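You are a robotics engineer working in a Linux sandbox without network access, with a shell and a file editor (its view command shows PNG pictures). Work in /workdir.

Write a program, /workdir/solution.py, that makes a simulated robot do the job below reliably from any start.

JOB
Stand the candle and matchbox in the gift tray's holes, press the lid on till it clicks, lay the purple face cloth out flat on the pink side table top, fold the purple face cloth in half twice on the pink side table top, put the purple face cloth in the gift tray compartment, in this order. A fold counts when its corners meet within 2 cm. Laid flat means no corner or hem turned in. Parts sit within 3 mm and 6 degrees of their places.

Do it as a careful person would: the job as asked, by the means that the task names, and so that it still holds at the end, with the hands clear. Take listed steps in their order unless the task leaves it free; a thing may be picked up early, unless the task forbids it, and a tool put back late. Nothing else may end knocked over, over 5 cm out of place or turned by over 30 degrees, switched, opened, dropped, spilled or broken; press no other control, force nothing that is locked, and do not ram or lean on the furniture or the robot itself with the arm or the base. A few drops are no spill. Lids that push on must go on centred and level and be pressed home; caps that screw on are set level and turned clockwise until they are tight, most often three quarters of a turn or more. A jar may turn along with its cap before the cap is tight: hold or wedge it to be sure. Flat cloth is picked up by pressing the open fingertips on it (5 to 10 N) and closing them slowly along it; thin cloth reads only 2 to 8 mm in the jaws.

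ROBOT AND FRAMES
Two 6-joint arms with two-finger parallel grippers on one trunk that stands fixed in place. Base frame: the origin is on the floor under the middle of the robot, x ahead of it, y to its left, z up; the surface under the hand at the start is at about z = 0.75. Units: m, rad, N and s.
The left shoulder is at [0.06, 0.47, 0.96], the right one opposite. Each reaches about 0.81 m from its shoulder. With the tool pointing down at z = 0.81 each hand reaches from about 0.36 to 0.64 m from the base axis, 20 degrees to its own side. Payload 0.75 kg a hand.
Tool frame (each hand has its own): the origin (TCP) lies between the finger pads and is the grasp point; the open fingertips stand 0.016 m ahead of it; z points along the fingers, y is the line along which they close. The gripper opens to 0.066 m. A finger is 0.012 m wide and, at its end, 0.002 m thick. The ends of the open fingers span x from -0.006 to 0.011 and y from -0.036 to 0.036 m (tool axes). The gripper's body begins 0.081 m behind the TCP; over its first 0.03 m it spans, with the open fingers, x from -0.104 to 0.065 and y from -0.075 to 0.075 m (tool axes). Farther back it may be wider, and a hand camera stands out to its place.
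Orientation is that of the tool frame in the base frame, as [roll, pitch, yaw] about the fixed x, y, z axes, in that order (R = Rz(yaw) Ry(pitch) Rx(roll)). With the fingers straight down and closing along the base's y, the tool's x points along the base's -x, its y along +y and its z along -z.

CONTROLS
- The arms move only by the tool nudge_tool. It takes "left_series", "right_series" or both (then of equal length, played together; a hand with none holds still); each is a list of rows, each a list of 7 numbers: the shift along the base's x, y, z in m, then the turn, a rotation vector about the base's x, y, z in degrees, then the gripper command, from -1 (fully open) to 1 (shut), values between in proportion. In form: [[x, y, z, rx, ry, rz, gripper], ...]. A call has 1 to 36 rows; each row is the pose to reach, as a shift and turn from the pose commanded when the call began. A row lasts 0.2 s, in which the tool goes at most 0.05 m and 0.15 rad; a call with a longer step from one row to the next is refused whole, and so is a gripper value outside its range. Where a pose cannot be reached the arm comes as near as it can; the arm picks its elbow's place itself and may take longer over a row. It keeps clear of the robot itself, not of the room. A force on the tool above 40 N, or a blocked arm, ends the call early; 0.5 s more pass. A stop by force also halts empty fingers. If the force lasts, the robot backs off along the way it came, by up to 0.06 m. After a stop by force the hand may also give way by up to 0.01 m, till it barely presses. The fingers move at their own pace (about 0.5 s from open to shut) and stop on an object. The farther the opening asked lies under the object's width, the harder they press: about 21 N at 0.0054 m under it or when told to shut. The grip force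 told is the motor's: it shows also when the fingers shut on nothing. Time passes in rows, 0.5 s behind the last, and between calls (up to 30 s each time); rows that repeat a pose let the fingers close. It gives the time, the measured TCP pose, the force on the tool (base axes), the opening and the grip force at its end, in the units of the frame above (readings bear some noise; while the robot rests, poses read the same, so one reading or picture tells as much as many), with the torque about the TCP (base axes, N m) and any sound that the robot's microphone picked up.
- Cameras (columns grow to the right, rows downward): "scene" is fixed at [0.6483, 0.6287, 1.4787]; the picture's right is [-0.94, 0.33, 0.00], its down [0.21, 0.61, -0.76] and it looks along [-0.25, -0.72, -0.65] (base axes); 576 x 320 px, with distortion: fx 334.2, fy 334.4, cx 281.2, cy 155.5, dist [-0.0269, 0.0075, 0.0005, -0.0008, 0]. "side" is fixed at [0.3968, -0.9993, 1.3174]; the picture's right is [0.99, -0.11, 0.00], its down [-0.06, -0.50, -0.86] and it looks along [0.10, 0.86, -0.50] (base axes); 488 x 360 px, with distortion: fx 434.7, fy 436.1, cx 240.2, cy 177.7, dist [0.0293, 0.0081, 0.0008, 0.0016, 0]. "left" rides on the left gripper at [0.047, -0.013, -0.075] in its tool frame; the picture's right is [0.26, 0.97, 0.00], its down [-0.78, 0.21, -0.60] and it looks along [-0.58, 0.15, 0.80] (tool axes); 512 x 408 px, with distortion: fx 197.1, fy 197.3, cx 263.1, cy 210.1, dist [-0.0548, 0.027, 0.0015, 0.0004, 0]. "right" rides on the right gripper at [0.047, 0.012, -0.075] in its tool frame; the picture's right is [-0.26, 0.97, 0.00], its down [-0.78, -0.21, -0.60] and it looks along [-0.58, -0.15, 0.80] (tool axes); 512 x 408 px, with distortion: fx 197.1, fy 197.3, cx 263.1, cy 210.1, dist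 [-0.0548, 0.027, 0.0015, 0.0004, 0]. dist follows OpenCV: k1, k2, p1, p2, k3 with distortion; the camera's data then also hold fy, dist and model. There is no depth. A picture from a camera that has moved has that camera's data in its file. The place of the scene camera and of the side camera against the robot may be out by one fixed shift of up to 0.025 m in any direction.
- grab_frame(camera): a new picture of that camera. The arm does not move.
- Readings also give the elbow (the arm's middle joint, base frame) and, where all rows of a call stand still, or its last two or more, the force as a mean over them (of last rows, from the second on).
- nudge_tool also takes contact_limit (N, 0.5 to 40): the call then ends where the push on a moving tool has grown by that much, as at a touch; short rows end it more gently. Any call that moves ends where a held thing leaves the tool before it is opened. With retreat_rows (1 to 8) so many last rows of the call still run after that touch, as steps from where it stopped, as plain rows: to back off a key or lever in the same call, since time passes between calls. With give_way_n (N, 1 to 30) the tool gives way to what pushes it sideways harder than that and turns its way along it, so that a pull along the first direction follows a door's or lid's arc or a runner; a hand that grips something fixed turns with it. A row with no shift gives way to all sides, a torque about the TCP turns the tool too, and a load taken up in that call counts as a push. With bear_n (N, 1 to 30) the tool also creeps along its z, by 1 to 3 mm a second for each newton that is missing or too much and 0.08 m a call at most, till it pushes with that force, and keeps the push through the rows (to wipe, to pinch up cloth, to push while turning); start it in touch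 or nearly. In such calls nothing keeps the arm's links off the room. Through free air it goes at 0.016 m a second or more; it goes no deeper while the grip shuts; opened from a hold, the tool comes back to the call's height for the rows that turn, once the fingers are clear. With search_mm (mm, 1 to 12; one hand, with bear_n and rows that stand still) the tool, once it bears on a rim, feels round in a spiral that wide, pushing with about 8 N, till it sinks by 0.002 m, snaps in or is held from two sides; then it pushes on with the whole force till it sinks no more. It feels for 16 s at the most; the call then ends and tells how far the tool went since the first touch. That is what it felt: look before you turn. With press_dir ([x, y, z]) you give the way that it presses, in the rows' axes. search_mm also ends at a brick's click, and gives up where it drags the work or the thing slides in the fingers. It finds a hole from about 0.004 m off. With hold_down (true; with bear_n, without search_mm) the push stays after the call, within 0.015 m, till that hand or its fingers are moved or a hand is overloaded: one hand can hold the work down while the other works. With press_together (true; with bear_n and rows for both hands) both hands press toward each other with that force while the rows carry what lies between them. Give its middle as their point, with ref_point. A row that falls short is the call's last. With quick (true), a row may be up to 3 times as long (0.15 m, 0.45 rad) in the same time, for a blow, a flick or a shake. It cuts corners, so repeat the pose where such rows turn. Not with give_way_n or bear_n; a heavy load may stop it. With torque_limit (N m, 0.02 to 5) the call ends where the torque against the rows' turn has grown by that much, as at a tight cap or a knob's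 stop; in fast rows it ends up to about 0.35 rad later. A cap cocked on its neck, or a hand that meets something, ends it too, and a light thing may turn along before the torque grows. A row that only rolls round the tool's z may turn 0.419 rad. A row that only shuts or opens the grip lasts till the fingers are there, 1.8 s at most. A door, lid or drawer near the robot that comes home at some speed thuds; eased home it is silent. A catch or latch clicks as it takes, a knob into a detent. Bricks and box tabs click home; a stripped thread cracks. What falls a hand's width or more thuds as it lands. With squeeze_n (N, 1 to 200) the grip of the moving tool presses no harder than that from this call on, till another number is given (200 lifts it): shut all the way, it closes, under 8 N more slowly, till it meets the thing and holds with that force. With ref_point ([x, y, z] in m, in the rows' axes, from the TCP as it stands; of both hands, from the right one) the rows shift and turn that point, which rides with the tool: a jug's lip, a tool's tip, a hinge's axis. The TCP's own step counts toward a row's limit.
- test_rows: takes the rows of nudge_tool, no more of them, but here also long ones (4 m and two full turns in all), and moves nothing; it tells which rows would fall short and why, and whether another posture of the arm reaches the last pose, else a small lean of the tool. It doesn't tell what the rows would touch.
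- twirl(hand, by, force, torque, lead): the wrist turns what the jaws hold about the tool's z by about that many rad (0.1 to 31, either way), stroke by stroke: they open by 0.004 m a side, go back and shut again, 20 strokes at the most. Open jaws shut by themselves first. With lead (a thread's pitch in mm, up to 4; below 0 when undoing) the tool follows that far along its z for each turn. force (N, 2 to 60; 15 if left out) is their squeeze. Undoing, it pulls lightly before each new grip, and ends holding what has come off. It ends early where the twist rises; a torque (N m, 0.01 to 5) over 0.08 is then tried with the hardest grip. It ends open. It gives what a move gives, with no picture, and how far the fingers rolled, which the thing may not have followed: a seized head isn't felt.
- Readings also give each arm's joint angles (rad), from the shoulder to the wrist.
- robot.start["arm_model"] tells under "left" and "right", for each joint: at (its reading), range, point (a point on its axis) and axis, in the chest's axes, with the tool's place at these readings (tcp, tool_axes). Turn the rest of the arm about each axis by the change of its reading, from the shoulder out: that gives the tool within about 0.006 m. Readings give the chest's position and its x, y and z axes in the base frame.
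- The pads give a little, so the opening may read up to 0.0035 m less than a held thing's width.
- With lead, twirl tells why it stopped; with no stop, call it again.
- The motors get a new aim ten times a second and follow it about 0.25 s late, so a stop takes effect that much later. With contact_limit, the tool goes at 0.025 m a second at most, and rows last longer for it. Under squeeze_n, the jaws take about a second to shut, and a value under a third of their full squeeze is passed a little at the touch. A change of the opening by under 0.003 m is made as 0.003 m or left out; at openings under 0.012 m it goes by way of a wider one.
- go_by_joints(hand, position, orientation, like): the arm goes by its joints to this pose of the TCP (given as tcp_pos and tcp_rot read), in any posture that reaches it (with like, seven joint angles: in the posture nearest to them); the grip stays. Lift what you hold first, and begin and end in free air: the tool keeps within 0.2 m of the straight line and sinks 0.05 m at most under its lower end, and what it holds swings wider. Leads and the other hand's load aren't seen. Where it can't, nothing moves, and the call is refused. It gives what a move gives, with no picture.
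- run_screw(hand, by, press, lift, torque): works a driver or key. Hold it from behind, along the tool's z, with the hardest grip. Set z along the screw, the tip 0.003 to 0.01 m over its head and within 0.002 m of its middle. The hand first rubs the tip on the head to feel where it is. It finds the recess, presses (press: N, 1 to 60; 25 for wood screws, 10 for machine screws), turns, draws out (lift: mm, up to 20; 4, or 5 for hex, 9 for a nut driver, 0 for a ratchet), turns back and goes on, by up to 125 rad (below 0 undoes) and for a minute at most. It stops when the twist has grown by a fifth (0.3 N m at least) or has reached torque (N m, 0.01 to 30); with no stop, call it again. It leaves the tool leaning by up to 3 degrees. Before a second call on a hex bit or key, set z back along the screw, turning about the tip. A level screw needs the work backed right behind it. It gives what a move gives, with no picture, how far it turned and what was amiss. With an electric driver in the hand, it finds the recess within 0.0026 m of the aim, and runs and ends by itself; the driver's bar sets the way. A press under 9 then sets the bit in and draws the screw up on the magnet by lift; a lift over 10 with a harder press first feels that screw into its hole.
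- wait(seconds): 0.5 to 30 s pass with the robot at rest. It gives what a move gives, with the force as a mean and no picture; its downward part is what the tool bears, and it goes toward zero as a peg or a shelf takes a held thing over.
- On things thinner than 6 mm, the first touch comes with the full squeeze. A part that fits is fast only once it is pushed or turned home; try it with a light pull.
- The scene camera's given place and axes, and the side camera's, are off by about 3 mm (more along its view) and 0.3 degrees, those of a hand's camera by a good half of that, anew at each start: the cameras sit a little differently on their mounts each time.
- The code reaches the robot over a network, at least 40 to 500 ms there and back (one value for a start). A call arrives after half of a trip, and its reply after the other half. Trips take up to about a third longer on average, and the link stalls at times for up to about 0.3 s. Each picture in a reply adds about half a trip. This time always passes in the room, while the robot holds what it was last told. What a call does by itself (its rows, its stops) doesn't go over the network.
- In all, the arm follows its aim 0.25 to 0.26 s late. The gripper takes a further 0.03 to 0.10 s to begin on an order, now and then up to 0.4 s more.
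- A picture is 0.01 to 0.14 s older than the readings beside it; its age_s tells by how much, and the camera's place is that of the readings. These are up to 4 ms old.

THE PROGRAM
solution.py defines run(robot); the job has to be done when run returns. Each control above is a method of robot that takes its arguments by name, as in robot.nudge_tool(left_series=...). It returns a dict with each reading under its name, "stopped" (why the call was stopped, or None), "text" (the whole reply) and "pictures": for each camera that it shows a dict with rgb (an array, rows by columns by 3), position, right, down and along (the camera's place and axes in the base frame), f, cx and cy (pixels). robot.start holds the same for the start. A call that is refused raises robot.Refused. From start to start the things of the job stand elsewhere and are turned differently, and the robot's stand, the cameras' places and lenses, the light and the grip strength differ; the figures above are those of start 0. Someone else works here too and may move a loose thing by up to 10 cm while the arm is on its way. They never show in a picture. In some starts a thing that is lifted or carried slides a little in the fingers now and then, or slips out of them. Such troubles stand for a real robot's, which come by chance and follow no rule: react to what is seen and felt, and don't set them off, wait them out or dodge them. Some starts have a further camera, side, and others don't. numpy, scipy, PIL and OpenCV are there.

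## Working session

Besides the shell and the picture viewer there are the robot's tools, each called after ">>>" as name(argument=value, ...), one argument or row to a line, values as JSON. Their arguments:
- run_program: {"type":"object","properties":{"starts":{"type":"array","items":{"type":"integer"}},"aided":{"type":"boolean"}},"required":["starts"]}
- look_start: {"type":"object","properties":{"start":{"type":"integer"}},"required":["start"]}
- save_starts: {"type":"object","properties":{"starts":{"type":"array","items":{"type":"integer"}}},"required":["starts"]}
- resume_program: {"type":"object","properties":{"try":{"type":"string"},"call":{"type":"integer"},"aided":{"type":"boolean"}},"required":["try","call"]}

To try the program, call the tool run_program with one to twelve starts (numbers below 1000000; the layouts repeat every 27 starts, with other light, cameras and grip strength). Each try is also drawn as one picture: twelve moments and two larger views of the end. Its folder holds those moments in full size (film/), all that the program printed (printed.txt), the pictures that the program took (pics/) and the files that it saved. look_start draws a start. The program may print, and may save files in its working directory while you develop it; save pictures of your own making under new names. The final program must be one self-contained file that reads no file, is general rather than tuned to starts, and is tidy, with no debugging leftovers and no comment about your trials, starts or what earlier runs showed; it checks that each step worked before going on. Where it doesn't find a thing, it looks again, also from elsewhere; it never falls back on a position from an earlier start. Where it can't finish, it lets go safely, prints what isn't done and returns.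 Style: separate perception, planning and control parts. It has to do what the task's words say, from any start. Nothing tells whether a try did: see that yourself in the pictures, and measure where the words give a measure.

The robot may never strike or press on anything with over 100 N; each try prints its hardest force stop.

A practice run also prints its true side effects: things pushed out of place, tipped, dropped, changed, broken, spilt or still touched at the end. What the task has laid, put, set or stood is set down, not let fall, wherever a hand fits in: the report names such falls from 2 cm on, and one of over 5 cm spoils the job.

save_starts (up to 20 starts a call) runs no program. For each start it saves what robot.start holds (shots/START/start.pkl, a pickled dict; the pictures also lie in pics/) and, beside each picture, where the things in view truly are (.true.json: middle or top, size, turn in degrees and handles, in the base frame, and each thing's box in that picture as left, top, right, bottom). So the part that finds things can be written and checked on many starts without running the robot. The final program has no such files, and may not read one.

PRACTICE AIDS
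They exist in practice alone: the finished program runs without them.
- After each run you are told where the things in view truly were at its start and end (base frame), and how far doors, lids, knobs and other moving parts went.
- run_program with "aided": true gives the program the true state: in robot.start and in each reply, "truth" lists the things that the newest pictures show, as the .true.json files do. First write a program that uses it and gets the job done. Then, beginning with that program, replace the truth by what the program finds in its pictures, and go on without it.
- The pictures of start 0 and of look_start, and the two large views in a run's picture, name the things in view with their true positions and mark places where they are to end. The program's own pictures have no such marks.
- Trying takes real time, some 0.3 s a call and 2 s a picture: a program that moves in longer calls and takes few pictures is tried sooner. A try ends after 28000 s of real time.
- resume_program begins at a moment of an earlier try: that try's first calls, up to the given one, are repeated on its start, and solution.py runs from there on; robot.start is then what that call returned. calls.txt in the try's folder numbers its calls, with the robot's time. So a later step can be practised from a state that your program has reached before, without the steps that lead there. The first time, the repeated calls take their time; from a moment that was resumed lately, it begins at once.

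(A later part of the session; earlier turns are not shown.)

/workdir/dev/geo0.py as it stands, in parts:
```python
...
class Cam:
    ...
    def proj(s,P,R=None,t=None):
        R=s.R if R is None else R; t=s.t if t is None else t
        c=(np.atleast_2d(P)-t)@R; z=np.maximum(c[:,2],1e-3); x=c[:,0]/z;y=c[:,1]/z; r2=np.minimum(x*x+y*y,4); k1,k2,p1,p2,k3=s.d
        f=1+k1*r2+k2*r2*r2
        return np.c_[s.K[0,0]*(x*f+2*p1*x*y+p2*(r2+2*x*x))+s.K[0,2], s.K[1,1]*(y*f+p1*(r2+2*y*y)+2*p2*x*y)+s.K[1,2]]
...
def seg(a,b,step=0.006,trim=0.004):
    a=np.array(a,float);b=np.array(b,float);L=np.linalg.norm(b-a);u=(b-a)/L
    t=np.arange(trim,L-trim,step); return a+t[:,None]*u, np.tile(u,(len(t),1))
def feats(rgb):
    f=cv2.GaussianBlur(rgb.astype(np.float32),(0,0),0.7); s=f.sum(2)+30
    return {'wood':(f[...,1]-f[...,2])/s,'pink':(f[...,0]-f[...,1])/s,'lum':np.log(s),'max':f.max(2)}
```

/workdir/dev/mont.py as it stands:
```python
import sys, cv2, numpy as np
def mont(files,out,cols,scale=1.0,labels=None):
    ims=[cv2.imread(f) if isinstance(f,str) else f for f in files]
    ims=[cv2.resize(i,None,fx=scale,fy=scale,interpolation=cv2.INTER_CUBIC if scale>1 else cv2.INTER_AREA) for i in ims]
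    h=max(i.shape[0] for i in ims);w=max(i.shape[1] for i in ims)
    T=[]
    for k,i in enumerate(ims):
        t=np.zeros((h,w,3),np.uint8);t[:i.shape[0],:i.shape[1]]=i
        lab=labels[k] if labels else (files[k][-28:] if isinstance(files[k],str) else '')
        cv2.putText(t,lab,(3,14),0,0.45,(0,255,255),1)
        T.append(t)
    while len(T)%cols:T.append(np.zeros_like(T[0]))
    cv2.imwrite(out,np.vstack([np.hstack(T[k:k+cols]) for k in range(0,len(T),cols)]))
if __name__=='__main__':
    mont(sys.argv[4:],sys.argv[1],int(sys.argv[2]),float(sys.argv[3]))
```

View /workdir/dev/m.png

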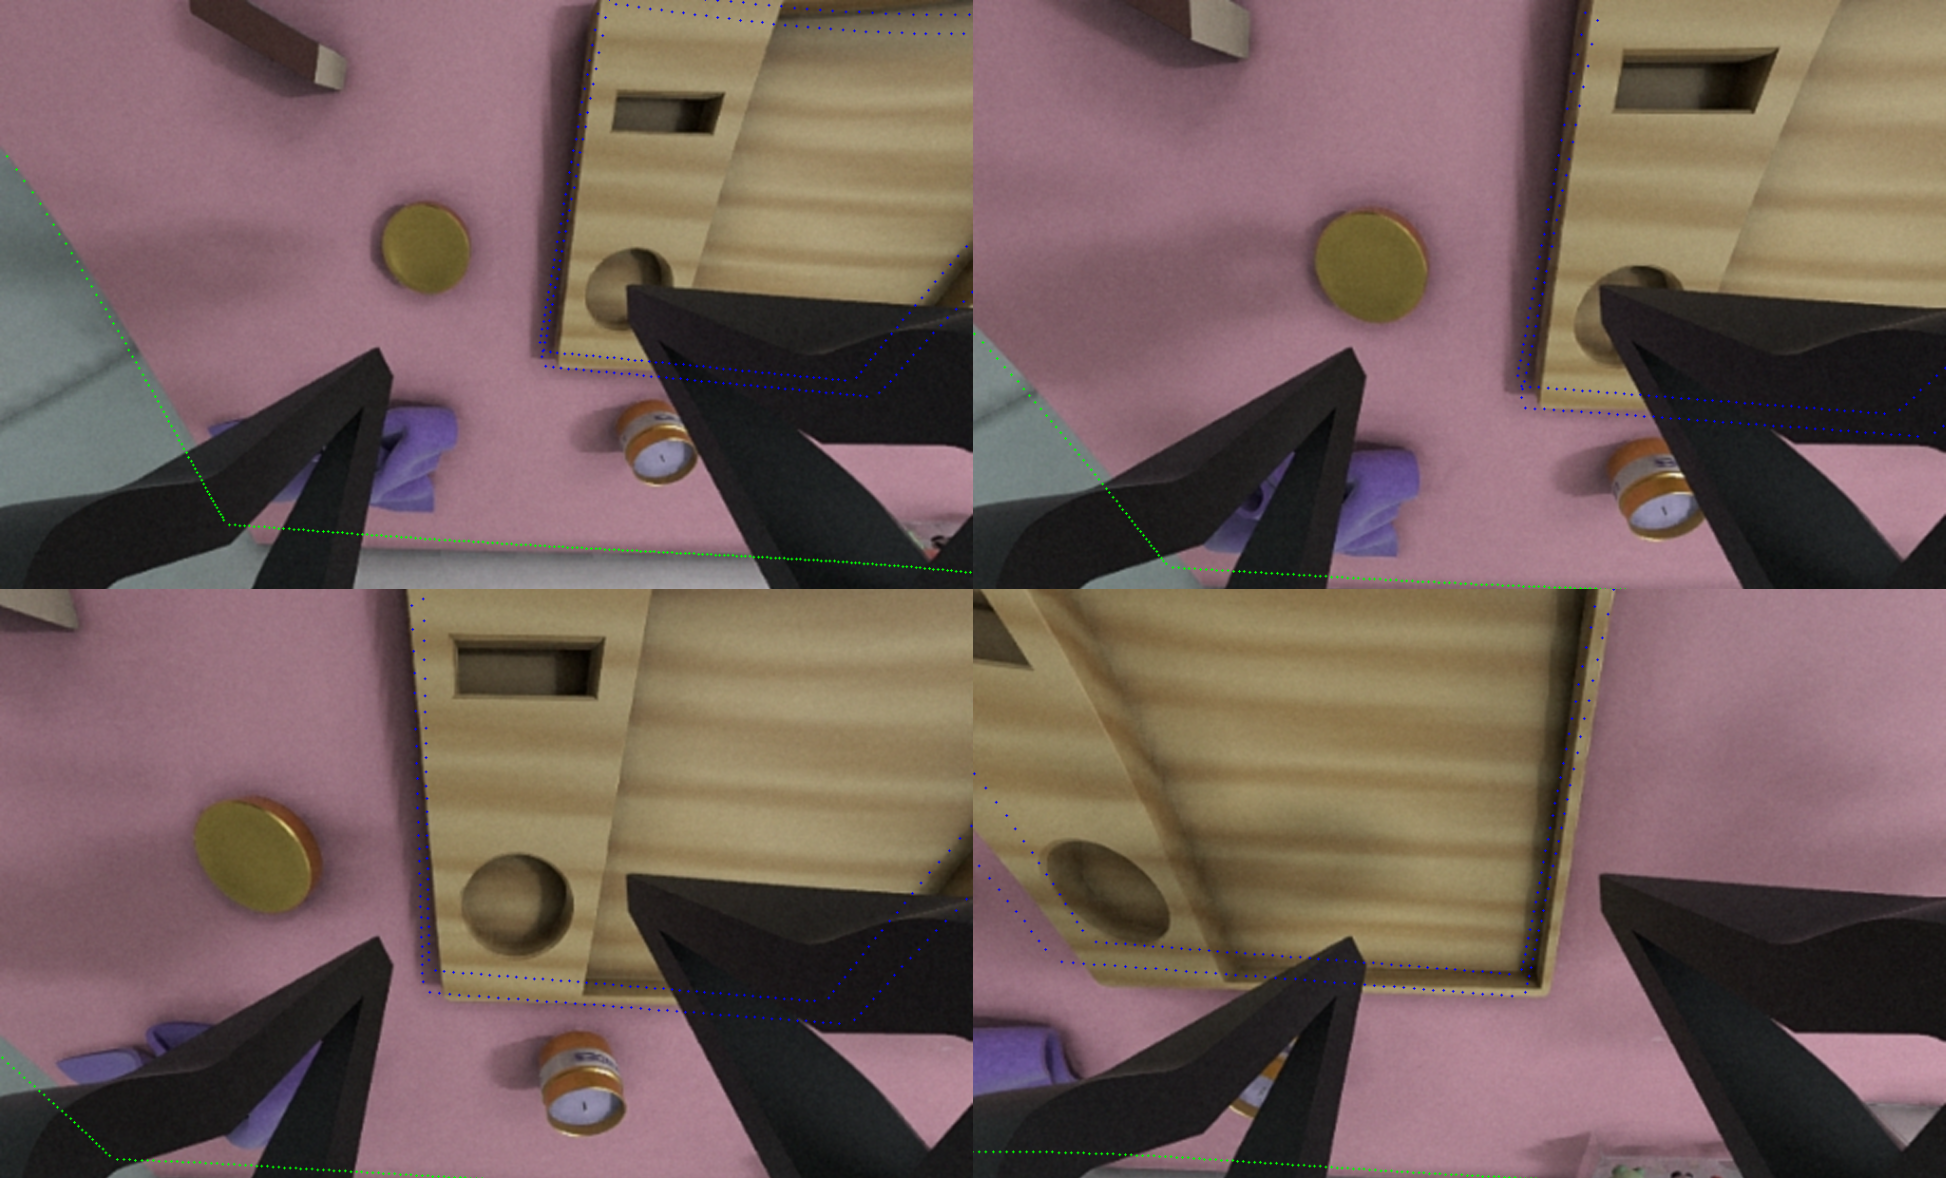

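```bash
cd /workdir && cat >> dev/geo0.py <<'E'
def model(tx,cpos):
    x0,x1,y0,y1=0.31+tx,0.514+tx,-0.321,-0.039
    E=[]
    for (a,b,n) in (((x0,y0),(x1,y0),(0,-1)),((x1,y0),(x1,y1),(1,0)),((x1,y1),(x0,y1),(0,1)),((x0,y1),(x0,y0),(-1,0))):
        out=np.dot(cpos[:2]-a,n)/(cpos[2]-0.76)
        z=0.75 if out>0 else 0.774
        P,T=seg((*a,z),(*b,z),0.005,0.008); E.append((P,T,np.tile((*n,0),(len(P),1)),'wood',f'tray{n}{int(out>0)}'))
    x0,x1,y0,y1=0.278+tx,0.788+tx,-0.663,0.547
    for (a,b,n) in (((x0,y0),(x1,y0),(0,-1)),((x1,y0),(x1,0.0),(1,0)),((x1-.2,y1),(x0,y1),(0,1)),((x0,y1),(x0,y0),(-1,0))):
        P,T=seg((*a,.75),(*b,.75),0.012,0.015); E.append((P,T,np.tile((*n,0),(len(P),1)),'pink',f'table{n}'))
    return E
def match(c,F,E,rad,dark):
    out=[]
    h,w=dark.shape
    for P,T,N,ft,name in E:
        uv=c.proj(P); tg=c.proj(P+T*1e-3)-uv; tg/=np.linalg.norm(tg,axis=1)[:,None]+1e-12
        n=np.c_[tg[:,1],-tg[:,0]]; n*=np.sign(((c.proj(P+N*1e-3)-uv)*n).sum(1))[:,None]
        cz=((P-c.t)@c.R); ok=(cz[:,2]>0.03)&(np.hypot(cz[:,0],cz[:,1])<1.8*cz[:,2])&(uv[:,0]>3)&(uv[:,0]<w-4)&(uv[:,1]>3)&(uv[:,1]<h-4)
        if not ok.any(): continue
        P,uv,n,tg,N=P[ok],uv[ok],n[ok],tg[ok],N[ok]
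        s=np.arange(-rad-3,rad+3.01,0.5)
        prof=0
        for o in (-1.5,0,1.5):
            q=uv[:,None]+s[None,:,None]*n[:,None]+o*tg[:,None]
            prof=prof+map_coordinates(F[ft],[q[...,1],q[...,0]],order=1,mode='nearest')/3
        q=uv[:,None]+s[None,:,None]*n[:,None]
        bad=map_coordinates(dark,[q[...,1],q[...,0]],order=0,mode='constant',cval=1)>0
        g=-gaussian_filter1d(prof,2.0,axis=1,order=1,mode='nearest')*2
        g[bad]=0; g[:,:5]=0; g[:,-5:]=0
        k=np.clip(g.argmax(1),1,len(s)-2); i=np.arange(len(k))
        a,b,d=g[i,k-1],g[i,k],g[i,k+1]
        good=(b>{'wood':0.018,'pink':0.012}[ft])&(a>0)&(d>0)
        off=s[k]+0.5*np.clip(0.5*(a-d)/(a-2*b+d-1e-12),-1,1)
        for j in np.where(good)[0]: out.append((P[j],n[j],uv[j]+off[j]*n[j],name,N[j]))
    return out
def fit(c,tx,rads=(25,12,6,3),prior=(0.02,0.1)):
    F=feats(c.rgb); R0,t0=c.R.copy(),c.t.copy()
    dark=cv2.dilate(cv2.morphologyEx((F['max']<55).astype(np.uint8),cv2.MORPH_OPEN,np.ones((5,5))),np.ones((9,9)))
    x=np.zeros(6)
    for rad in rads:
        M=match(c,F,model(tx,c.t),rad,dark)
        P=np.array([m[0] for m in M]);n=np.array([m[1] for m in M]);q=np.array([m[2] for m in M])
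        def res(x): return np.r_[((c.proj(P,Rot.from_rotvec(x[3:]).as_matrix()@R0,t0+x[:3])-q)*n).sum(1),x[:3]/prior[0],x[3:]/prior[1]]
        r=least_squares(res,x,loss='cauchy',f_scale=max(0.4,rad/8),x_scale=0.01); x=r.x
        c.R=Rot.from_rotvec(x[3:]).as_matrix()@R0; c.t=t0+x[:3]
    return M,r.fun[:-6],np.sqrt(np.diag(np.linalg.inv(r.jac.T@r.jac)))*0.4
E
cat > dev/t2.py <<'E'
import sys; sys.path.insert(0,'dev')
from geo0 import *
from mont import mont
ALL={}
for st,tx in ((0,0),(8,-0.05)):
    log=pickle.load(open(f'runs/004_start{st}/log.pkl','rb'))
    pics=[(r,m) for k,r,m in log if k=='pic']
    A=[]
    for i,(r,m) in enumerate(pics):
        h,p=list(r['pictures'].items())[0]
        c=Cam(p); R0,t0=c.R.copy(),c.t.copy()
        M,res,sd=fit(c,tx)
        tcp=np.array(m[h+'_tcp_pos']); Rt=Rot.from_euler('xyz',m[h+'_tcp_rot']).as_matrix()
        dR=c.R@R0.T; tt=c.t+dR@(tcp-t0)
        rv=np.degrees(Rot.from_matrix(dR).as_rotvec())
        if st==0 or i%2==0: print(st,i,h[0],np.round(tcp,2),'n',len(M),'med',round(np.median(abs(res)),2),'dtcp',np.round((tt-tcp)*1e3,1),'rot',np.round(rv,1),'tool',np.round(Rt.T@rv,1),'sd',round(sd[:3].max()*1e3,1))
        A.append(dict(h=h,c=c,R0=R0,t0=t0,m=m,M=M,res=res,sd=sd,tx=tx,tt=tt,rv=rv))
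    ALL[st]=A
pickle.dump(ALL,open('dev/cal.pkl','wb'))
import collections
D=collections.defaultdict(list)
for A in ALL.values():
    for a in A:
        for m,r in zip(a['M'],a['res']): D[m[3]].append(r)
for k,v in D.items(): print(k,len(v),np.round(np.percentile(v,[10,50,90]),2))
E
python3 dev/t2.py
```

```text
0 0 r [ 0.36 -0.4   0.95] n 154 med 0.34 dtcp [ 3.1 -3.4 -3.7] rot [ 0.1  1.2 -3.9] tool [-0.5  1.1  3.9] sd 0.5
0 1 r [ 0.42 -0.36  0.95] n 91 med 0.09 dtcp [ 2.6 -2.1 -5.1] rot [-0.5  1.  -4.7] tool [0.1 1.1 4.7] sd 0.5
0 2 r [ 0.5  -0.36  0.95] n 111 med 0.07 dtcp [ 0.5 -1.4 -5.7] rot [-0.5  0.8 -4.7] tool [0.2 0.9 4.7] sd 0.7
0 3 r [ 0.58 -0.36  0.95] n 85 med 0.08 dtcp [-0.1 -2.1 -5.9] rot [-0.3  0.9 -4.7] tool [0.  1.  4.7] sd 1.9
0 4 r [ 0.58 -0.36  0.89] n 35 med 0.06 dtcp [-3.8 -2.1 -2.1] rot [-0.   0.9 -4.3] tool [-0.2  0.8  4.3] sd 8.1
0 5 r [ 0.5  -0.36  0.87] n 51 med 0.08 dtcp [ 0.8 -1.7 -3.5] rot [-0.5  1.  -4.7] tool [0.  1.1 4.7] sd 1.3
0 6 r [ 0.42 -0.36  0.88] n 69 med 0.07 dtcp [ 3.2 -2.3 -4.1] rot [-0.5  1.  -4.6] tool [0.1 1.1 4.6] sd 0.6
0 7 r [ 0.36 -0.36  0.88] n 132 med 0.3 dtcp [ 0.6 -3.4 -2. ] rot [-0.3  1.1 -4.7] tool [-0.1  1.2  4.7] sd 0.4
0 8 r [ 0.41 -0.36  0.88] n 76 med 0.06 dtcp [ 2.6 -1.8 -3.3] rot [-0.5  1.1 -4.8] tool [0.1 1.2 4.7] sd 0.6
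0 9 r [ 0.42 -0.28  0.88] n 106 med 0.09 dtcp [ 1.6 -2.6 -1.7] rot [-0.7  1.2 -4.6] tool [0.3 1.4 4.6] sd 1.0
0 10 r [ 0.42 -0.28  0.88] n 131 med 0.06 dtcp [ 1.7 -2.2 -1.2] rot [-0.7  1.3 -4.6] tool [-0.8  1.2  4.6] sd 0.2
0 11 r [ 0.42 -0.28  0.88] n 179 med 0.27 dtcp [ 1.2 -1.6 -1.1] rot [-1.1  1.3 -4.8] tool [-1.4  0.8  4.8] sd 0.2
0 12 r [ 0.42 -0.28  0.88] n 139 med 0.11 dtcp [ 2.7 -4.1 -4.9] rot [-1.1  0.8 -4.7] tool [1.2 0.5 4.6] sd 0.2
0 13 r [ 0.42 -0.28  0.88] n 120 med 0.12 dtcp [-0.4 -3.1 -1.2] rot [-0.7  1.1 -4.8] tool [ 1.4 -0.1  4.7] sd 0.2
0 14 r [ 0.42 -0.28  0.88] n 108 med 0.11 dtcp [ 2.  -2.8 -2.4] rot [-0.9  1.2 -4.6] tool [0.3 1.3 4.6] sd 1.0
0 15 r [ 0.42 -0.18  0.88] n 122 med 0.08 dtcp [ 1.7 -4.1 -2.1] rot [-1.1  1.  -4.8] tool [0.6 1.3 4.8] sd 0.4
0 16 r [ 0.42 -0.08  0.88] n 113 med 0.1 dtcp [ 2.1 -5.1 -1.7] rot [-1.1  0.9 -4.5] tool [0.7 1.3 4.5] sd 0.4
0 17 r [ 0.45 -0.08  0.87] n 71 med 0.06 dtcp [ 5.3 -1.4 -8.2] rot [-0.   1.5 -4.4] tool [0.5 1.  4.5] sd 4.4
0 18 r [ 0.5  -0.05  0.89] n 42 med 0.06 dtcp [  7.1   1.9 -16.1] rot [ 0.9  1.2 -3.9] tool [1.1 0.1 4. ] sd 4.1
0 19 r [ 0.55 -0.15  0.88] n 42 med 0.06 dtcp [ 2.3 -3.  -4.1] rot [ 1.1  2.4 -4.2] tool [0.2 1.4 4.7] sd 6.3
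0 20 r [ 0.55 -0.3   0.96] n 54 med 0.04 dtcp [ 0.9 -3.6 -5.5] rot [ 1.   1.5 -4.4] tool [0.1 1.1 4.6] sd 4.2
0 21 r [ 0.45 -0.3   1.04] n 177 med 0.11 dtcp [ 2.7 -0.5 -4.3] rot [-0.6  1.2 -4.6] tool [0.2 1.3 4.6] sd 0.4
0 22 r [ 0.45 -0.45  1.03] n 123 med 0.11 dtcp [ 2.1 -0.1 -7.8] rot [ 0.2  1.  -4.4] tool [-0.5  0.8  4.5] sd 1.3
0 23 r [ 0.35 -0.45  1.01] n 125 med 0.17 dtcp [-0.2 -4.2 -7. ] rot [ 2.   1.  -4.3] tool [-1.   0.5  4.7] sd 0.5
0 24 l [0.36 0.15 0.95] n 88 med 0.06 dtcp [ 9.2 -3.5 -6.5] rot [ 2.3 -1.3  0.3] tool [-2.6  0.5 -0.3] sd 0.5
0 25 l [0.36 0.05 0.95] n 157 med 0.08 dtcp [ 5.5 -0.2  0.2] rot [ 2.2 -1.1  0.7] tool [-2.3  0.6 -0.7] sd 0.4
0 26 l [0.42 0.03 0.95] n 152 med 0.07 dtcp [ 4.1 -0.5 -1.7] rot [ 2.2 -0.9  1.4] tool [-2.3  0.7 -1.4] sd 0.3
0 27 l [0.42 0.03 0.87] n 125 med 0.1 dtcp [ 4.1 -0.4 -1.1] rot [ 2.2 -1.1  0.5] tool [-2.4  0.6 -0.6] sd 0.3
0 28 l [0.42 0.03 0.88] n 188 med 0.18 dtcp [ 3.4 -2.8 -6.1] rot [ 2.  -1.2  0.7] tool [-1.5  1.8 -0.7] sd 0.3
0 29 l [0.43 0.03 0.89] n 29 med 0.13 dtcp [ 3.9  2.3 -0.5] rot [ 1.8 -1.2  0.8] tool [-1.8 -1.1 -0.8] sd 9.0
0 30 l [ 0.42 -0.05  0.87] n 171 med 0.1 dtcp [ 2.2 -2.8 -1.3] rot [ 1.9 -0.7  0.5] tool [-1.9  0.9  0.1] sd 0.2
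0 31 l [ 0.42 -0.12  0.88] n 166 med 0.26 dtcp [-1.7 -6.6 -0.6] rot [ 2.2 -0.8  0.9] tool [-2.2  1.1  0.3] sd 0.3
0 32 l [0.5  0.02 0.87] n 83 med 0.07 dtcp [ 1.8 -3.5 -3.2] rot [ 1.9 -0.6  0.3] tool [-1.7  1.   0.3] sd 1.3
0 33 l [0.5  0.12 0.9 ] n 70 med 0.07 dtcp [ 2.   0.  -1.6] rot [ 2.4 -0.6  0.7] tool [-2.   1.5 -0.7] sd 7.8
0 34 l [0.43 0.15 1.01] n 160 med 0.14 dtcp [ 3.1 -1.1 -1.3] rot [ 2.4 -0.5  1.1] tool [-1.7  1.8 -1.1] sd 0.8
0 35 l [0.42 0.3  1.01] n 165 med 0.14 dtcp [ 6.6 -2.9 -6.1] rot [ 2.4 -0.2  0.4] tool [-1.3  2.  -0.4] sd 0.7
0 36 l [0.35 0.35 0.95] n 175 med 0.12 dtcp [ 9.2 -3.2 -5.4] rot [ 2.1  0.2 -0.1] tool [-0.9  2.   0.1] sd 0.4
8 0 r [ 0.36 -0.4   0.95] n 113 med 0.11 dtcp [ 0.5  3.3 -4.2] rot [ 3.4 -0.7  0.4] tool [-3.  -1.8 -0.5] sd 0.6
8 2 r [ 0.5  -0.36  0.95] n 98 med 0.09 dtcp [-0.3  0.8 -4.7] rot [ 3.5 -0.5  0.7] tool [-3.1 -1.7 -0.7] sd 0.9
8 4 r [ 0.58 -0.36  0.89] n 27 med 0.07 dtcp [-0.3  0.5 -0.2] rot [ 1.2  0.1 -1.3] tool [-1.2 -0.3  1.3] sd 8.0
8 6 r [ 0.42 -0.36  0.89] n 53 med 0.04 dtcp [ 3.5  2.2 -3.3] rot [ 3.  -0.3 -0.1] tool [-2.7 -1.3  0.1] sd 2.1
8 8 r [ 0.41 -0.36  0.88] n 54 med 0.05 dtcp [ 2.5  4.7 -2.3] rot [ 2.9 -0.1 -0.4] tool [-2.6 -1.1  0.4] sd 7.0
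8 10 r [ 0.42 -0.28  0.88] n 112 med 0.07 dtcp [ 0.9  3.6 -0.9] rot [3.2 0.6 0. ] tool [-2.2 -2.4 -0.1] sd 0.2
8 12 r [ 0.42 -0.28  0.88] n 124 med 0.08 dtcp [ 1.4  0.8 -2.9] rot [3.1 0.5 0.1] tool [-2.8  1.5 -0.2] sd 0.5
8 14 r [ 0.42 -0.28  0.88] n 94 med 0.07 dtcp [ 1.8  2.4 -0.9] rot [3.3 0.5 0. ] tool [-3.2 -0.6 -0.1] sd 0.4
8 16 r [ 0.42 -0.08  0.88] n 96 med 0.07 dtcp [-0.1  1.9 -1.4] rot [3.2 1.5 0.8] tool [-3.5  0.3 -0.8] sd 4.0
8 18 r [ 0.5  -0.05  0.89] n 21 med 0.04 dtcp [0.6 0.2 1.5] rot [ 1.9 -0.3 -0.7] tool [-0.6 -1.5  1.3] sd 8.0
8 20 r [ 0.55 -0.29  0.96] n 43 med 0.07 dtcp [ 0.6 -0.3  0.6] rot [ 1.  -0.2 -1. ] tool [-0.5 -0.5  1.3] sd 8.0
8 22 r [ 0.45 -0.45  1.04] n 123 med 0.12 dtcp [ 4.4 -2.2 -5.2] rot [ 4.2 -0.7  1.5] tool [-3.8 -2.1 -1.5] sd 0.9
8 24 l [0.36 0.15 0.95] n 78 med 0.08 dtcp [-17.3 -15.  -15.5] rot [-0.6 -1.5  4.6] tool [-0.4 -1.5 -4.6] sd 0.9
8 26 l [0.42 0.03 0.95] n 99 med 0.07 dtcp [-0.7  5.   8. ] rot [-0.4  2.3  4.1] tool [ 1.8  1.6 -4.1] sd 0.5
8 28 l [0.42 0.03 0.88] n 178 med 0.18 dtcp [-0.1  3.1  4.7] rot [-0.5  1.9  4.4] tool [ 2.  -0.3 -4.4] sd 0.3
8 30 l [ 0.42 -0.05  0.87] n 115 med 0.09 dtcp [-0.7  4.7  8.5] rot [-1.   3.4  4.2] tool [ 1.7  1.2 -5.1] sd 0.4
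8 32 l [0.5  0.02 0.87] n 72 med 0.07 dtcp [-2.9  2.7  3. ] rot [-1.3  2.6  4.5] tool [ 1.2  0.8 -5.2] sd 4.8
8 34 l [0.43 0.15 0.99] n 139 med 0.13 dtcp [-3.4  0.9  0.9] rot [-0.5  1.4  4.4] tool [ 1.5  0.2 -4.4] sd 0.6
8 36 l [0.35 0.35 0.96] n 113 med 0.16 dtcp [ 3.7 -0.7  0.5] rot [-1.   2.   4.6] tool [ 2.2  0.1 -4.6] sd 1.0
tray(0, -1)1 248 [-0.36  0.04  0.49]
tray(1, 0)0 1890 [-0.14  0.01  0.24]
tray(-1, 0)0 492 [-0.12  0.04  1.78]
table(0, -1) 639 [-0.31  0.02  0.34]
table(1, 0) 2532 [-0.2  -0.01  0.15]
table(-1, 0) 202 [-2.02 -0.25  0.1 ]
tray(1, 0)1 41 [-0.26  0.02  0.23]
tray(0, 1)0 335 [-0.16  0.07  2.41]
tray(0, -1)0 586 [-0.21  0.03  0.98]
table(0, 1) 61 [-0.24  0.03  0.24]
tray(-1, 0)1 28 [-0.19  0.01  0.17]
tray(0, 1)1 533 [-0.16  0.02  0.18]
```

```bash
cd /workdir && cat > dev/t3.py <<'E'
import sys; sys.path.insert(0,'dev')
from geo0 import *
ALL=pickle.load(open('dev/cal.pkl','rb'))
def chain(am,q):
    T=np.eye(4); ax=[];pt=[]
    for j in range(7):
        if j==2: continue
        a=np.array(am['axis'][j]);a=a/np.linalg.norm(a);p=np.array(am['point'][j])
        ax.append(T[:3,:3]@a); pt.append(T[:3,:3]@p+T[:3,3]+[0,0,0.96])
        M=np.eye(4);M[:3,:3]=Rot.from_rotvec(a*(q[j]-am['at'][j])).as_matrix();M[:3,3]=p-M[:3,:3]@p
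        T=T@M
    return np.array(ax),np.array(pt),T[:3,:3]@am['tcp']+T[:3,3]+[0,0,0.96]
for st,A in ALL.items():
    s0=pickle.load(open(f'shots/{st}/start.pkl','rb'))
    for h in ('right','left'):
        B=[a for a in A if a['h']==h and a['sd'][:3].max()<0.0014 and np.abs(a['tt']-a['m'][h+'_tcp_pos']).max()<0.012]
        for mode in ('q','q+sag','q+sag+tool','q+sag+tool+base'):
            H=[];Y=[]
            for a in B:
                m=a['m'];ax,pt,tcp=chain(s0['arm_model'][h],m[h+'_joint angles'])
                J=np.r_[np.cross(ax,tcp-pt).T,ax.T]
                Rt=Rot.from_euler('xyz',m[h+'_tcp_rot']).as_matrix()
                # gravity torques (relative)
                com=[(pt[1]+pt[2])/2,(pt[2]+pt[4])/2,pt[4]+(tcp-pt[4])*0.5]; ms=[0.8,0.8,0.9]; first=[1,2,4]
                tau=np.array([sum(np.dot(ax[j],np.cross(c-pt[j],[0,0,-9.8*mm])) for c,mm,f in zip(com,ms,first) if f>=j) for j in range(6)])
                cols=[J]
                if 'sag' in mode: cols.append((J*tau)[:,[1,2,4]])
                if 'tool' in mode: cols.append(np.block([[Rt,np.zeros((3,3))],[np.zeros((3,3)),Rt]]))
                if 'base' in mode: cols.append(np.r_[np.eye(3),np.zeros((3,3))])
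                H.append(np.hstack(cols)); Y.append(np.r_[a['tt']-m[h+'_tcp_pos'],np.radians(a['rv'])])
            H=np.array(H);Y=np.array(Y);W=np.array([1,1,1,.25,.25,.25])/0.001
            Hh=(H*W[None,:,None]).reshape(-1,H.shape[2]); y=(Y*W).ravel()
            x=np.linalg.solve(Hh.T@Hh+np.eye(H.shape[2])/0.05**2,Hh.T@y)
            r=Y-H@x
            print(st,h,len(B),mode,'rms mm',np.round(r[:,:3].std(0)*1e3,1),'deg',np.round(np.degrees(r[:,3:].std(0)),2),'x(mrad/mm)',np.round(x*1e3).astype(int))
E
python3 dev/t3.py
```

```text
0 right 18 q rms mm [1.  1.4 2.5] deg [0.32 0.16 0.2 ] x(mrad/mm) [ -7  17 -13  -1  16  74]
0 right 18 q+sag rms mm [1.2 1.4 1.6] deg [0.34 0.25 0.2 ] x(mrad/mm) [ -7  32 -46  -1  16  74  -2   9 -41]
0 right 18 q+sag+tool rms mm [1.  1.2 1.5] deg [0.32 0.27 0.2 ] x(mrad/mm) [ -5  35 -45   0   8  41  -3  12 -45  -2  -1  -3   1  -3  34]
0 right 18 q+sag+tool+base rms mm [0.9 0.9 1.4] deg [0.26 0.19 0.2 ] x(mrad/mm) [ 10   3 -13  -1  12  49  -1   8 -52  -1  -1 -19   0  -3  42   8  -3 -19]
0 left 11 q rms mm [1.4 1.7 4.4] deg [0.23 0.18 0.2 ] x(mrad/mm) [ 12  28 -40 -39  24  28]
0 left 11 q+sag rms mm [1.6 1.9 2.2] deg [0.31 0.37 0.2 ] x(mrad/mm) [ 12  66   3 -40  28  28  -4 -14  31]
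0 left 11 q+sag+tool rms mm [1.4 1.2 2. ] deg [0.15 0.28 0.19] x(mrad/mm) [ 13  38 -52 -34  35  15  -3   5  20  -5   2   6  -7  -1 -13]
0 left 11 q+sag+tool+base rms mm [1.1 1.3 1.9] deg [0.15 0.25 0.19] x(mrad/mm) [ 18  14 -26 -35  60  17  -1  -4  18  -4   0   0  -7  -3 -16   6   1 -15]
8 right 12 q rms mm [1.6 1.9 1.6] deg [0.25 0.19 0.11] x(mrad/mm) [-24  -2  11  60 -27 -53]
8 right 12 q+sag rms mm [1.5 1.8 1.1] deg [0.25 0.25 0.11] x(mrad/mm) [-24   7 -20  60 -28 -53  -2   9 -31]
8 right 12 q+sag+tool rms mm [1.3 1.7 1.1] deg [0.23 0.25 0.1 ] x(mrad/mm) [-21   2 -21  58 -24 -28  -1  10 -25  -2  -1   1  -2  -3 -22]
8 right 12 q+sag+tool+base rms mm [1.  1.1 1.3] deg [0.24 0.28 0.11] x(mrad/mm) [-19  31 -49  59 -20 -27  -3  12 -30  -2   0  -3  -2  -3 -21  -5  -4  -3]
8 left 7 q rms mm [2.7 1.1 3.6] deg [0.14 0.35 0.17] x(mrad/mm) [-14  -2 -18  33  36  62]
8 left 7 q+sag rms mm [2.2 1.1 2.5] deg [0.19 0.39 0.17] x(mrad/mm) [-14  34 -35  33  37  62  -4   3  20]
8 left 7 q+sag+tool rms mm [1.9 1.  2.4] deg [0.13 0.27 0.2 ] x(mrad/mm) [ -5  22  -7  36  26  34  -3  -1  15   1   6   0  -2   8 -35]
8 left 7 q+sag+tool+base rms mm [1.1 0.8 2.4] deg [0.09 0.25 0.2 ] x(mrad/mm) [  2   6 -19  37  43  38  -2   0   9  -3   0  -2  -4   7 -38   7   8  -8]
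```

```bash
cd /workdir && cat > dev/t4.py <<'E'
import sys; sys.path.insert(0,'dev')
from geo0 import *
from mont import mont
ALL=pickle.load(open('dev/cal.pkl','rb'))
out=[]
for st,i in ((0,10),(0,12),(0,13),(0,11),(8,10),(0,31)):
    a=ALL[st][i];c=a['c']
    xs=np.arange(0.30,0.525,0.00025)+a['tx']; ys=np.arange(-0.33,-0.225,0.00025)
    X,Y=np.meshgrid(xs,ys); uv=c.proj(np.c_[X.ravel(),Y.ravel(),np.full(X.size,0.774)]).astype(np.float32).reshape(*X.shape,2)
    im=cv2.remap(np.ascontiguousarray(c.rgb[...,::-1]),uv[...,0],uv[...,1],cv2.INTER_CUBIC)
    for x in np.arange(0.30,0.525,0.01):
        u=int(round((x-0.30)/0.00025)); cv2.line(im,(u,200),(u,206),(255,0,0),1); cv2.putText(im,f'{x*100:.0f}',(u-8,415),0,0.4,(255,255,255),1)
    for y in np.arange(-0.33,-0.225,0.01):
        v=int(round((y+0.33)/0.00025)); cv2.line(im,(420,v),(426,v),(255,0,0),1); cv2.putText(im,f'{y*100:.0f}',(430,v+4),0,0.4,(0,0,0),1)
    out.append(im)
mont(out,'dev/m.png',2,1.0)
E
python3 dev/t4.py
```

```text
(no output)
```

View /workdir/dev/m.png

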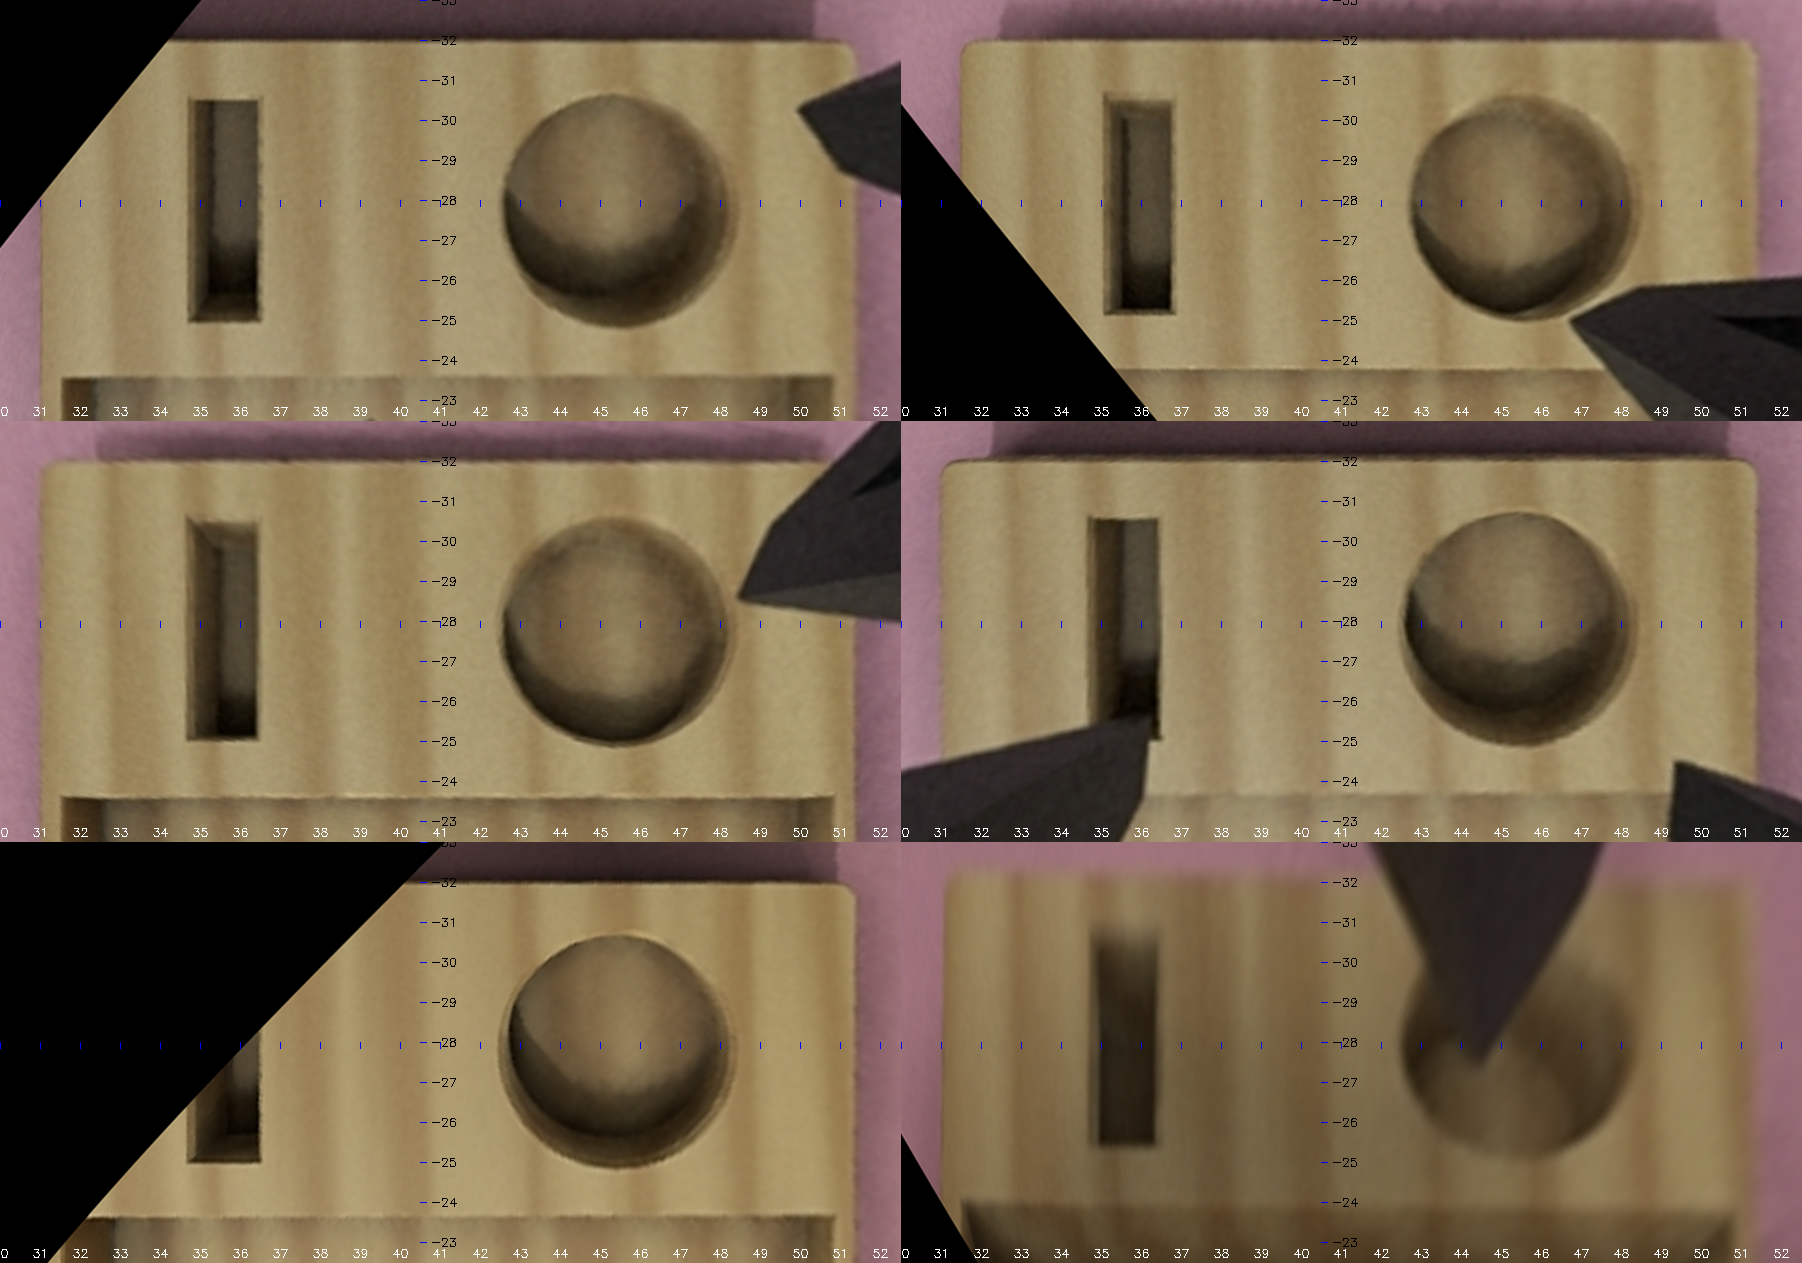

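```bash
cd /workdir && cat > dev/t5.py <<'E'
import sys; sys.path.insert(0,'dev')
from geo0 import *
from mont import mont
ALL=pickle.load(open('dev/cal.pkl','rb'))
out=[]
for st,i in ((0,0),(0,11),(0,12),(0,31)):
    a=ALL[st][i];c=a['c']
    im=cv2.resize(c.rgb[...,::-1],None,fx=2,fy=2,interpolation=cv2.INTER_CUBIC)
    for m,r in zip(a['M'],a['res']):
        u=c.proj(m[0])[0]
        cv2.circle(im,tuple(((u+.5)*2).astype(int)),1,(0,255,0) if abs(r)<0.5 else (0,0,255),-1)
    out.append(im[:620])
mont(out,'dev/m.png',2,0.95)
E
python3 dev/t5.py
```

```text
(no output)
```

View /workdir/dev/m.png

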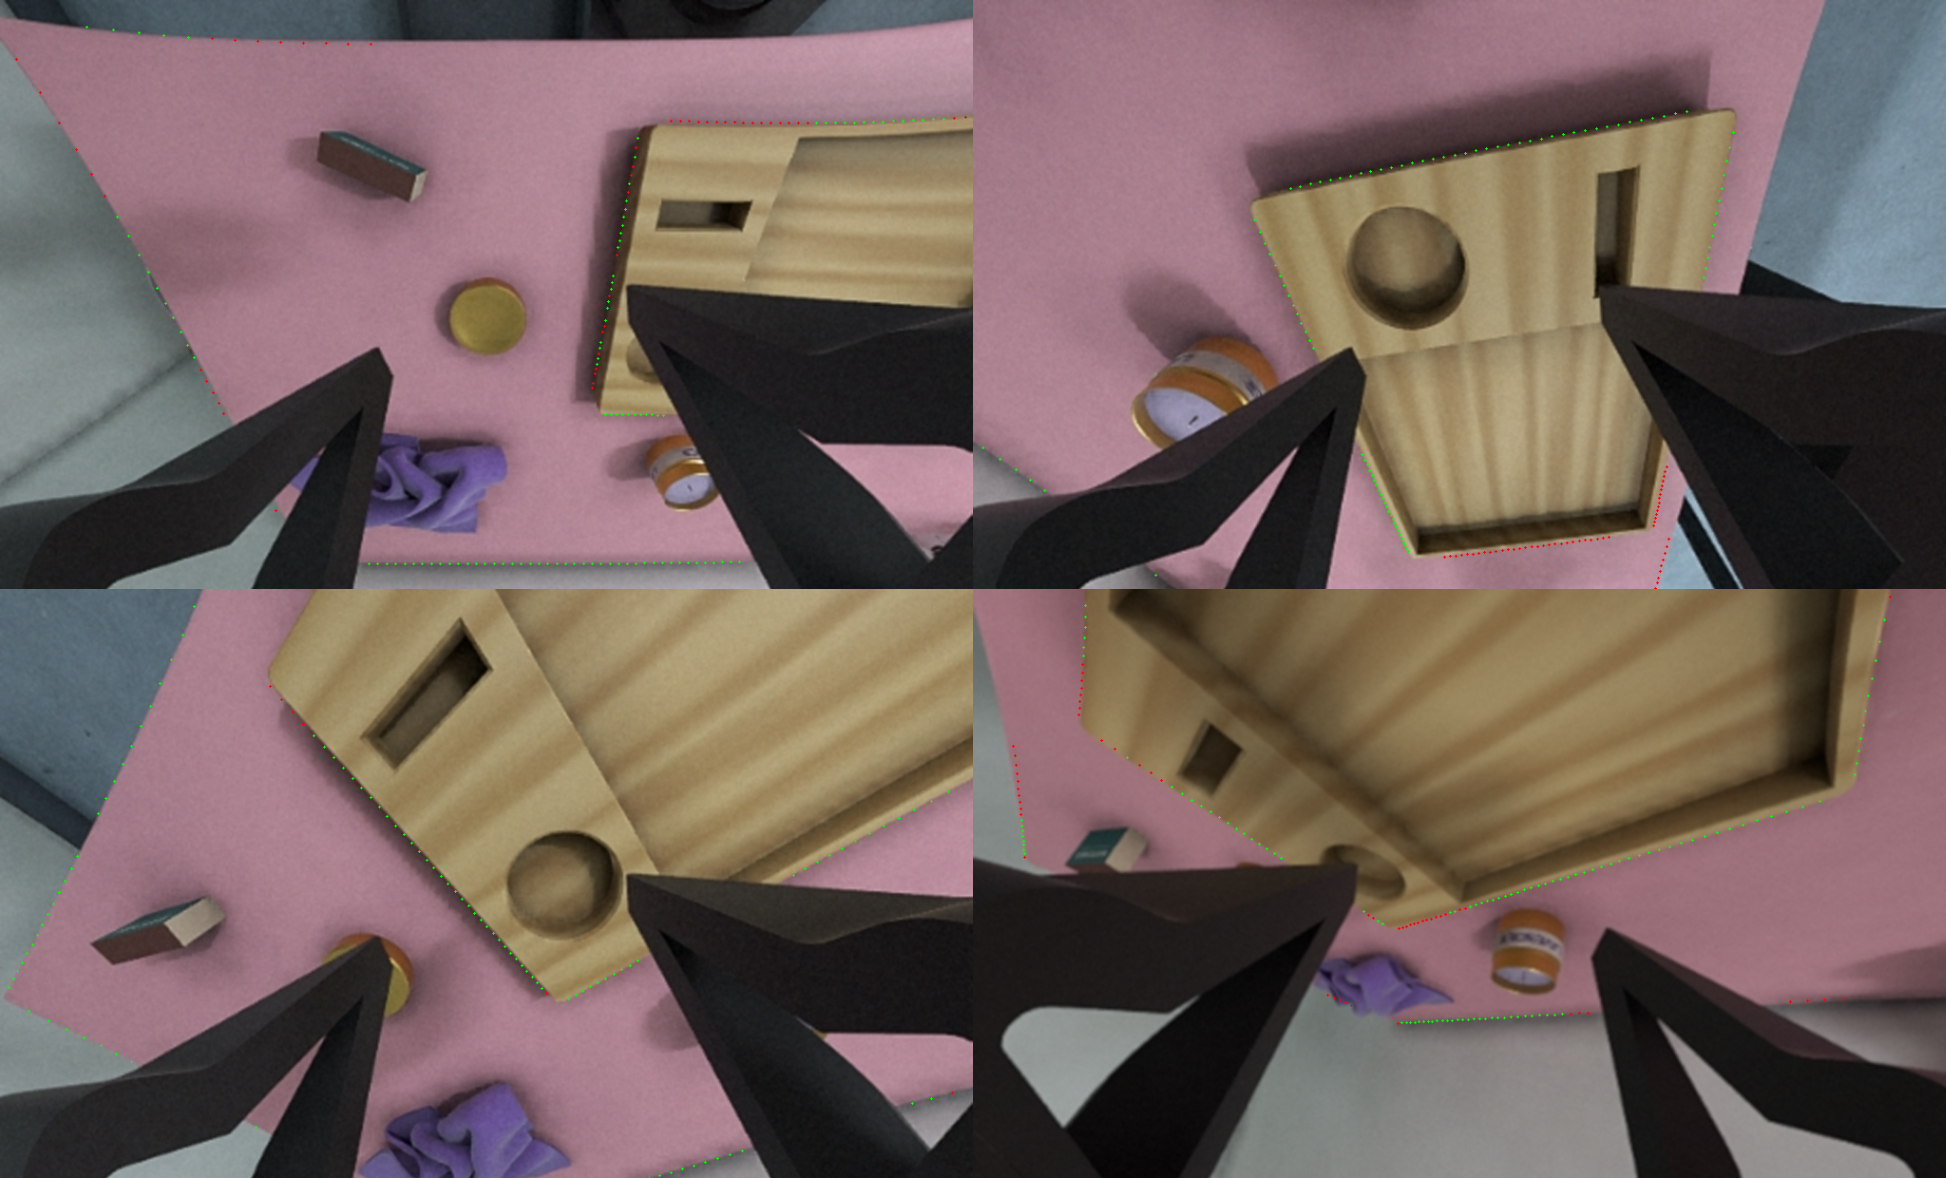

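```bash
cd /workdir && cat > dev/t6.py <<'E'
import sys; sys.path.insert(0,'dev')
from geo0 import *
ALL=pickle.load(open('dev/cal.pkl','rb'))
for st in (0,8):
    B=[a for a in ALL[st] if a['sd'][:3].max()<0.0014 and np.abs(a['tt']-a['m'][a['h']+'_tcp_pos']).max()<0.012]
    names=['table(0, -1)','table(1, 0)','table(0, 1)','table(-1, 0)','tray(0, -1)1','tray(1, 0)1','tray(0, 1)1','tray(-1, 0)1']
    D=[]
    for a in B:
        c=a['c'];F=feats(c.rgb)
        dark=cv2.dilate(cv2.morphologyEx((F['max']<55).astype(np.uint8),cv2.MORPH_OPEN,np.ones((5,5))),np.ones((9,9)))
        M=match(c,F,model(a['tx'],c.t),6,dark)
        P=np.array([m[0] for m in M]);n=np.array([m[1] for m in M]);q=np.array([m[2] for m in M]);N=np.array([m[4] for m in M],float)
        k=np.array([names.index(m[3]) if m[3] in names else 8 for m in M])
        D.append((c,P,n,q,N,k))
    def res(x):
        off=np.r_[x[:8],0];o=[]
        for i,(c,P,n,q,N,k) in enumerate(D):
            y=x[12+6*i:18+6*i]
            Q=P+N*off[k][:,None]; Q[:,2]+=(k==8)*x[8]
            w=(k<4); Q[w,:2]+=x[9]*np.c_[-(Q[w,1]+0.18),Q[w,0]-0.41]
            o.append(((c.proj(Q,Rot.from_rotvec(y[3:]).as_matrix()@c.R,c.t+y[:3])-q)*n).sum(1)+x[10]*(k>=4)+x[11]*(k<4))
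        return np.r_[np.concatenate(o),x[:10]/0.02,x[10:12]]
    r=least_squares(res,np.zeros(12+6*len(D)),loss='cauchy',f_scale=0.6,x_scale=0.01,max_nfev=40)
    print(st,dict(zip(names+['h','yaw','pxbias tray','pxbias table'],np.round(r.x[:12]*1e3,2).tolist())), np.percentile(abs(r.fun),[50,90,95]))
E
python3 dev/t6.py
```

```text
0 {'table(0, -1)': -1.02, 'table(1, 0)': 0.82, 'table(0, 1)': 6.59, 'table(-1, 0)': 3.99, 'tray(0, -1)1': -3.6, 'tray(1, 0)1': 0.0, 'tray(0, 1)1': -0.2, 'tray(-1, 0)1': -0.08, 'h': -0.65, 'yaw': 0.56, 'pxbias tray': -216.72, 'pxbias table': 572.15} [0.08961717 0.26070184 0.34965789]
8 {'table(0, -1)': 0.05, 'table(1, 0)': 1.9, 'table(0, 1)': 8.78, 'table(-1, 0)': 3.48, 'tray(0, -1)1': -4.34, 'tray(1, 0)1': 0.0, 'tray(0, 1)1': -0.7, 'tray(-1, 0)1': 0.0, 'h': -0.41, 'yaw': 0.67, 'pxbias tray': -189.51, 'pxbias table': 209.53} [0.08444161 0.25064168 0.34609625]
```

```bash
cd /workdir && cat > dev/t7.py <<'E'
import sys; sys.path.insert(0,'dev')
from geo0 import *
from mont import mont
log=pickle.load(open('runs/004_start2/log.pkl','rb'))
pics=[(r['pictures']['right'],m) for k,r,m in log if k=='pic' and 'right' in r['pictures']]
out=[]
for i in (0,1,7):
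    p,m=pics[i]; print(m['right_width'])
    im=(255*(p['rgb'][...,::-1]/255.)**0.5).astype(np.uint8)
    im=cv2.resize(im[120:],None,fx=1.85,fy=1.85,interpolation=cv2.INTER_CUBIC)
    for u in range(0,512,50):
        for v in range(150,408,50):
            cv2.drawMarker(im,(int((u+.5)*1.85),int((v-120+.5)*1.85)),(0,255,0),0,5)
    out.append(im)
p,m=pics[0]
im=(255*(p['rgb'][...,::-1]/255.)**0.5).astype(np.uint8)
im=cv2.resize(im[140:225,180:350],None,fx=5.5,fy=5.5,interpolation=cv2.INTER_CUBIC); out.append(im)
mont(out,'dev/m.png',2,1)
E
python3 dev/t7.py
```

```text
0.066
0.0429
0.0042
```

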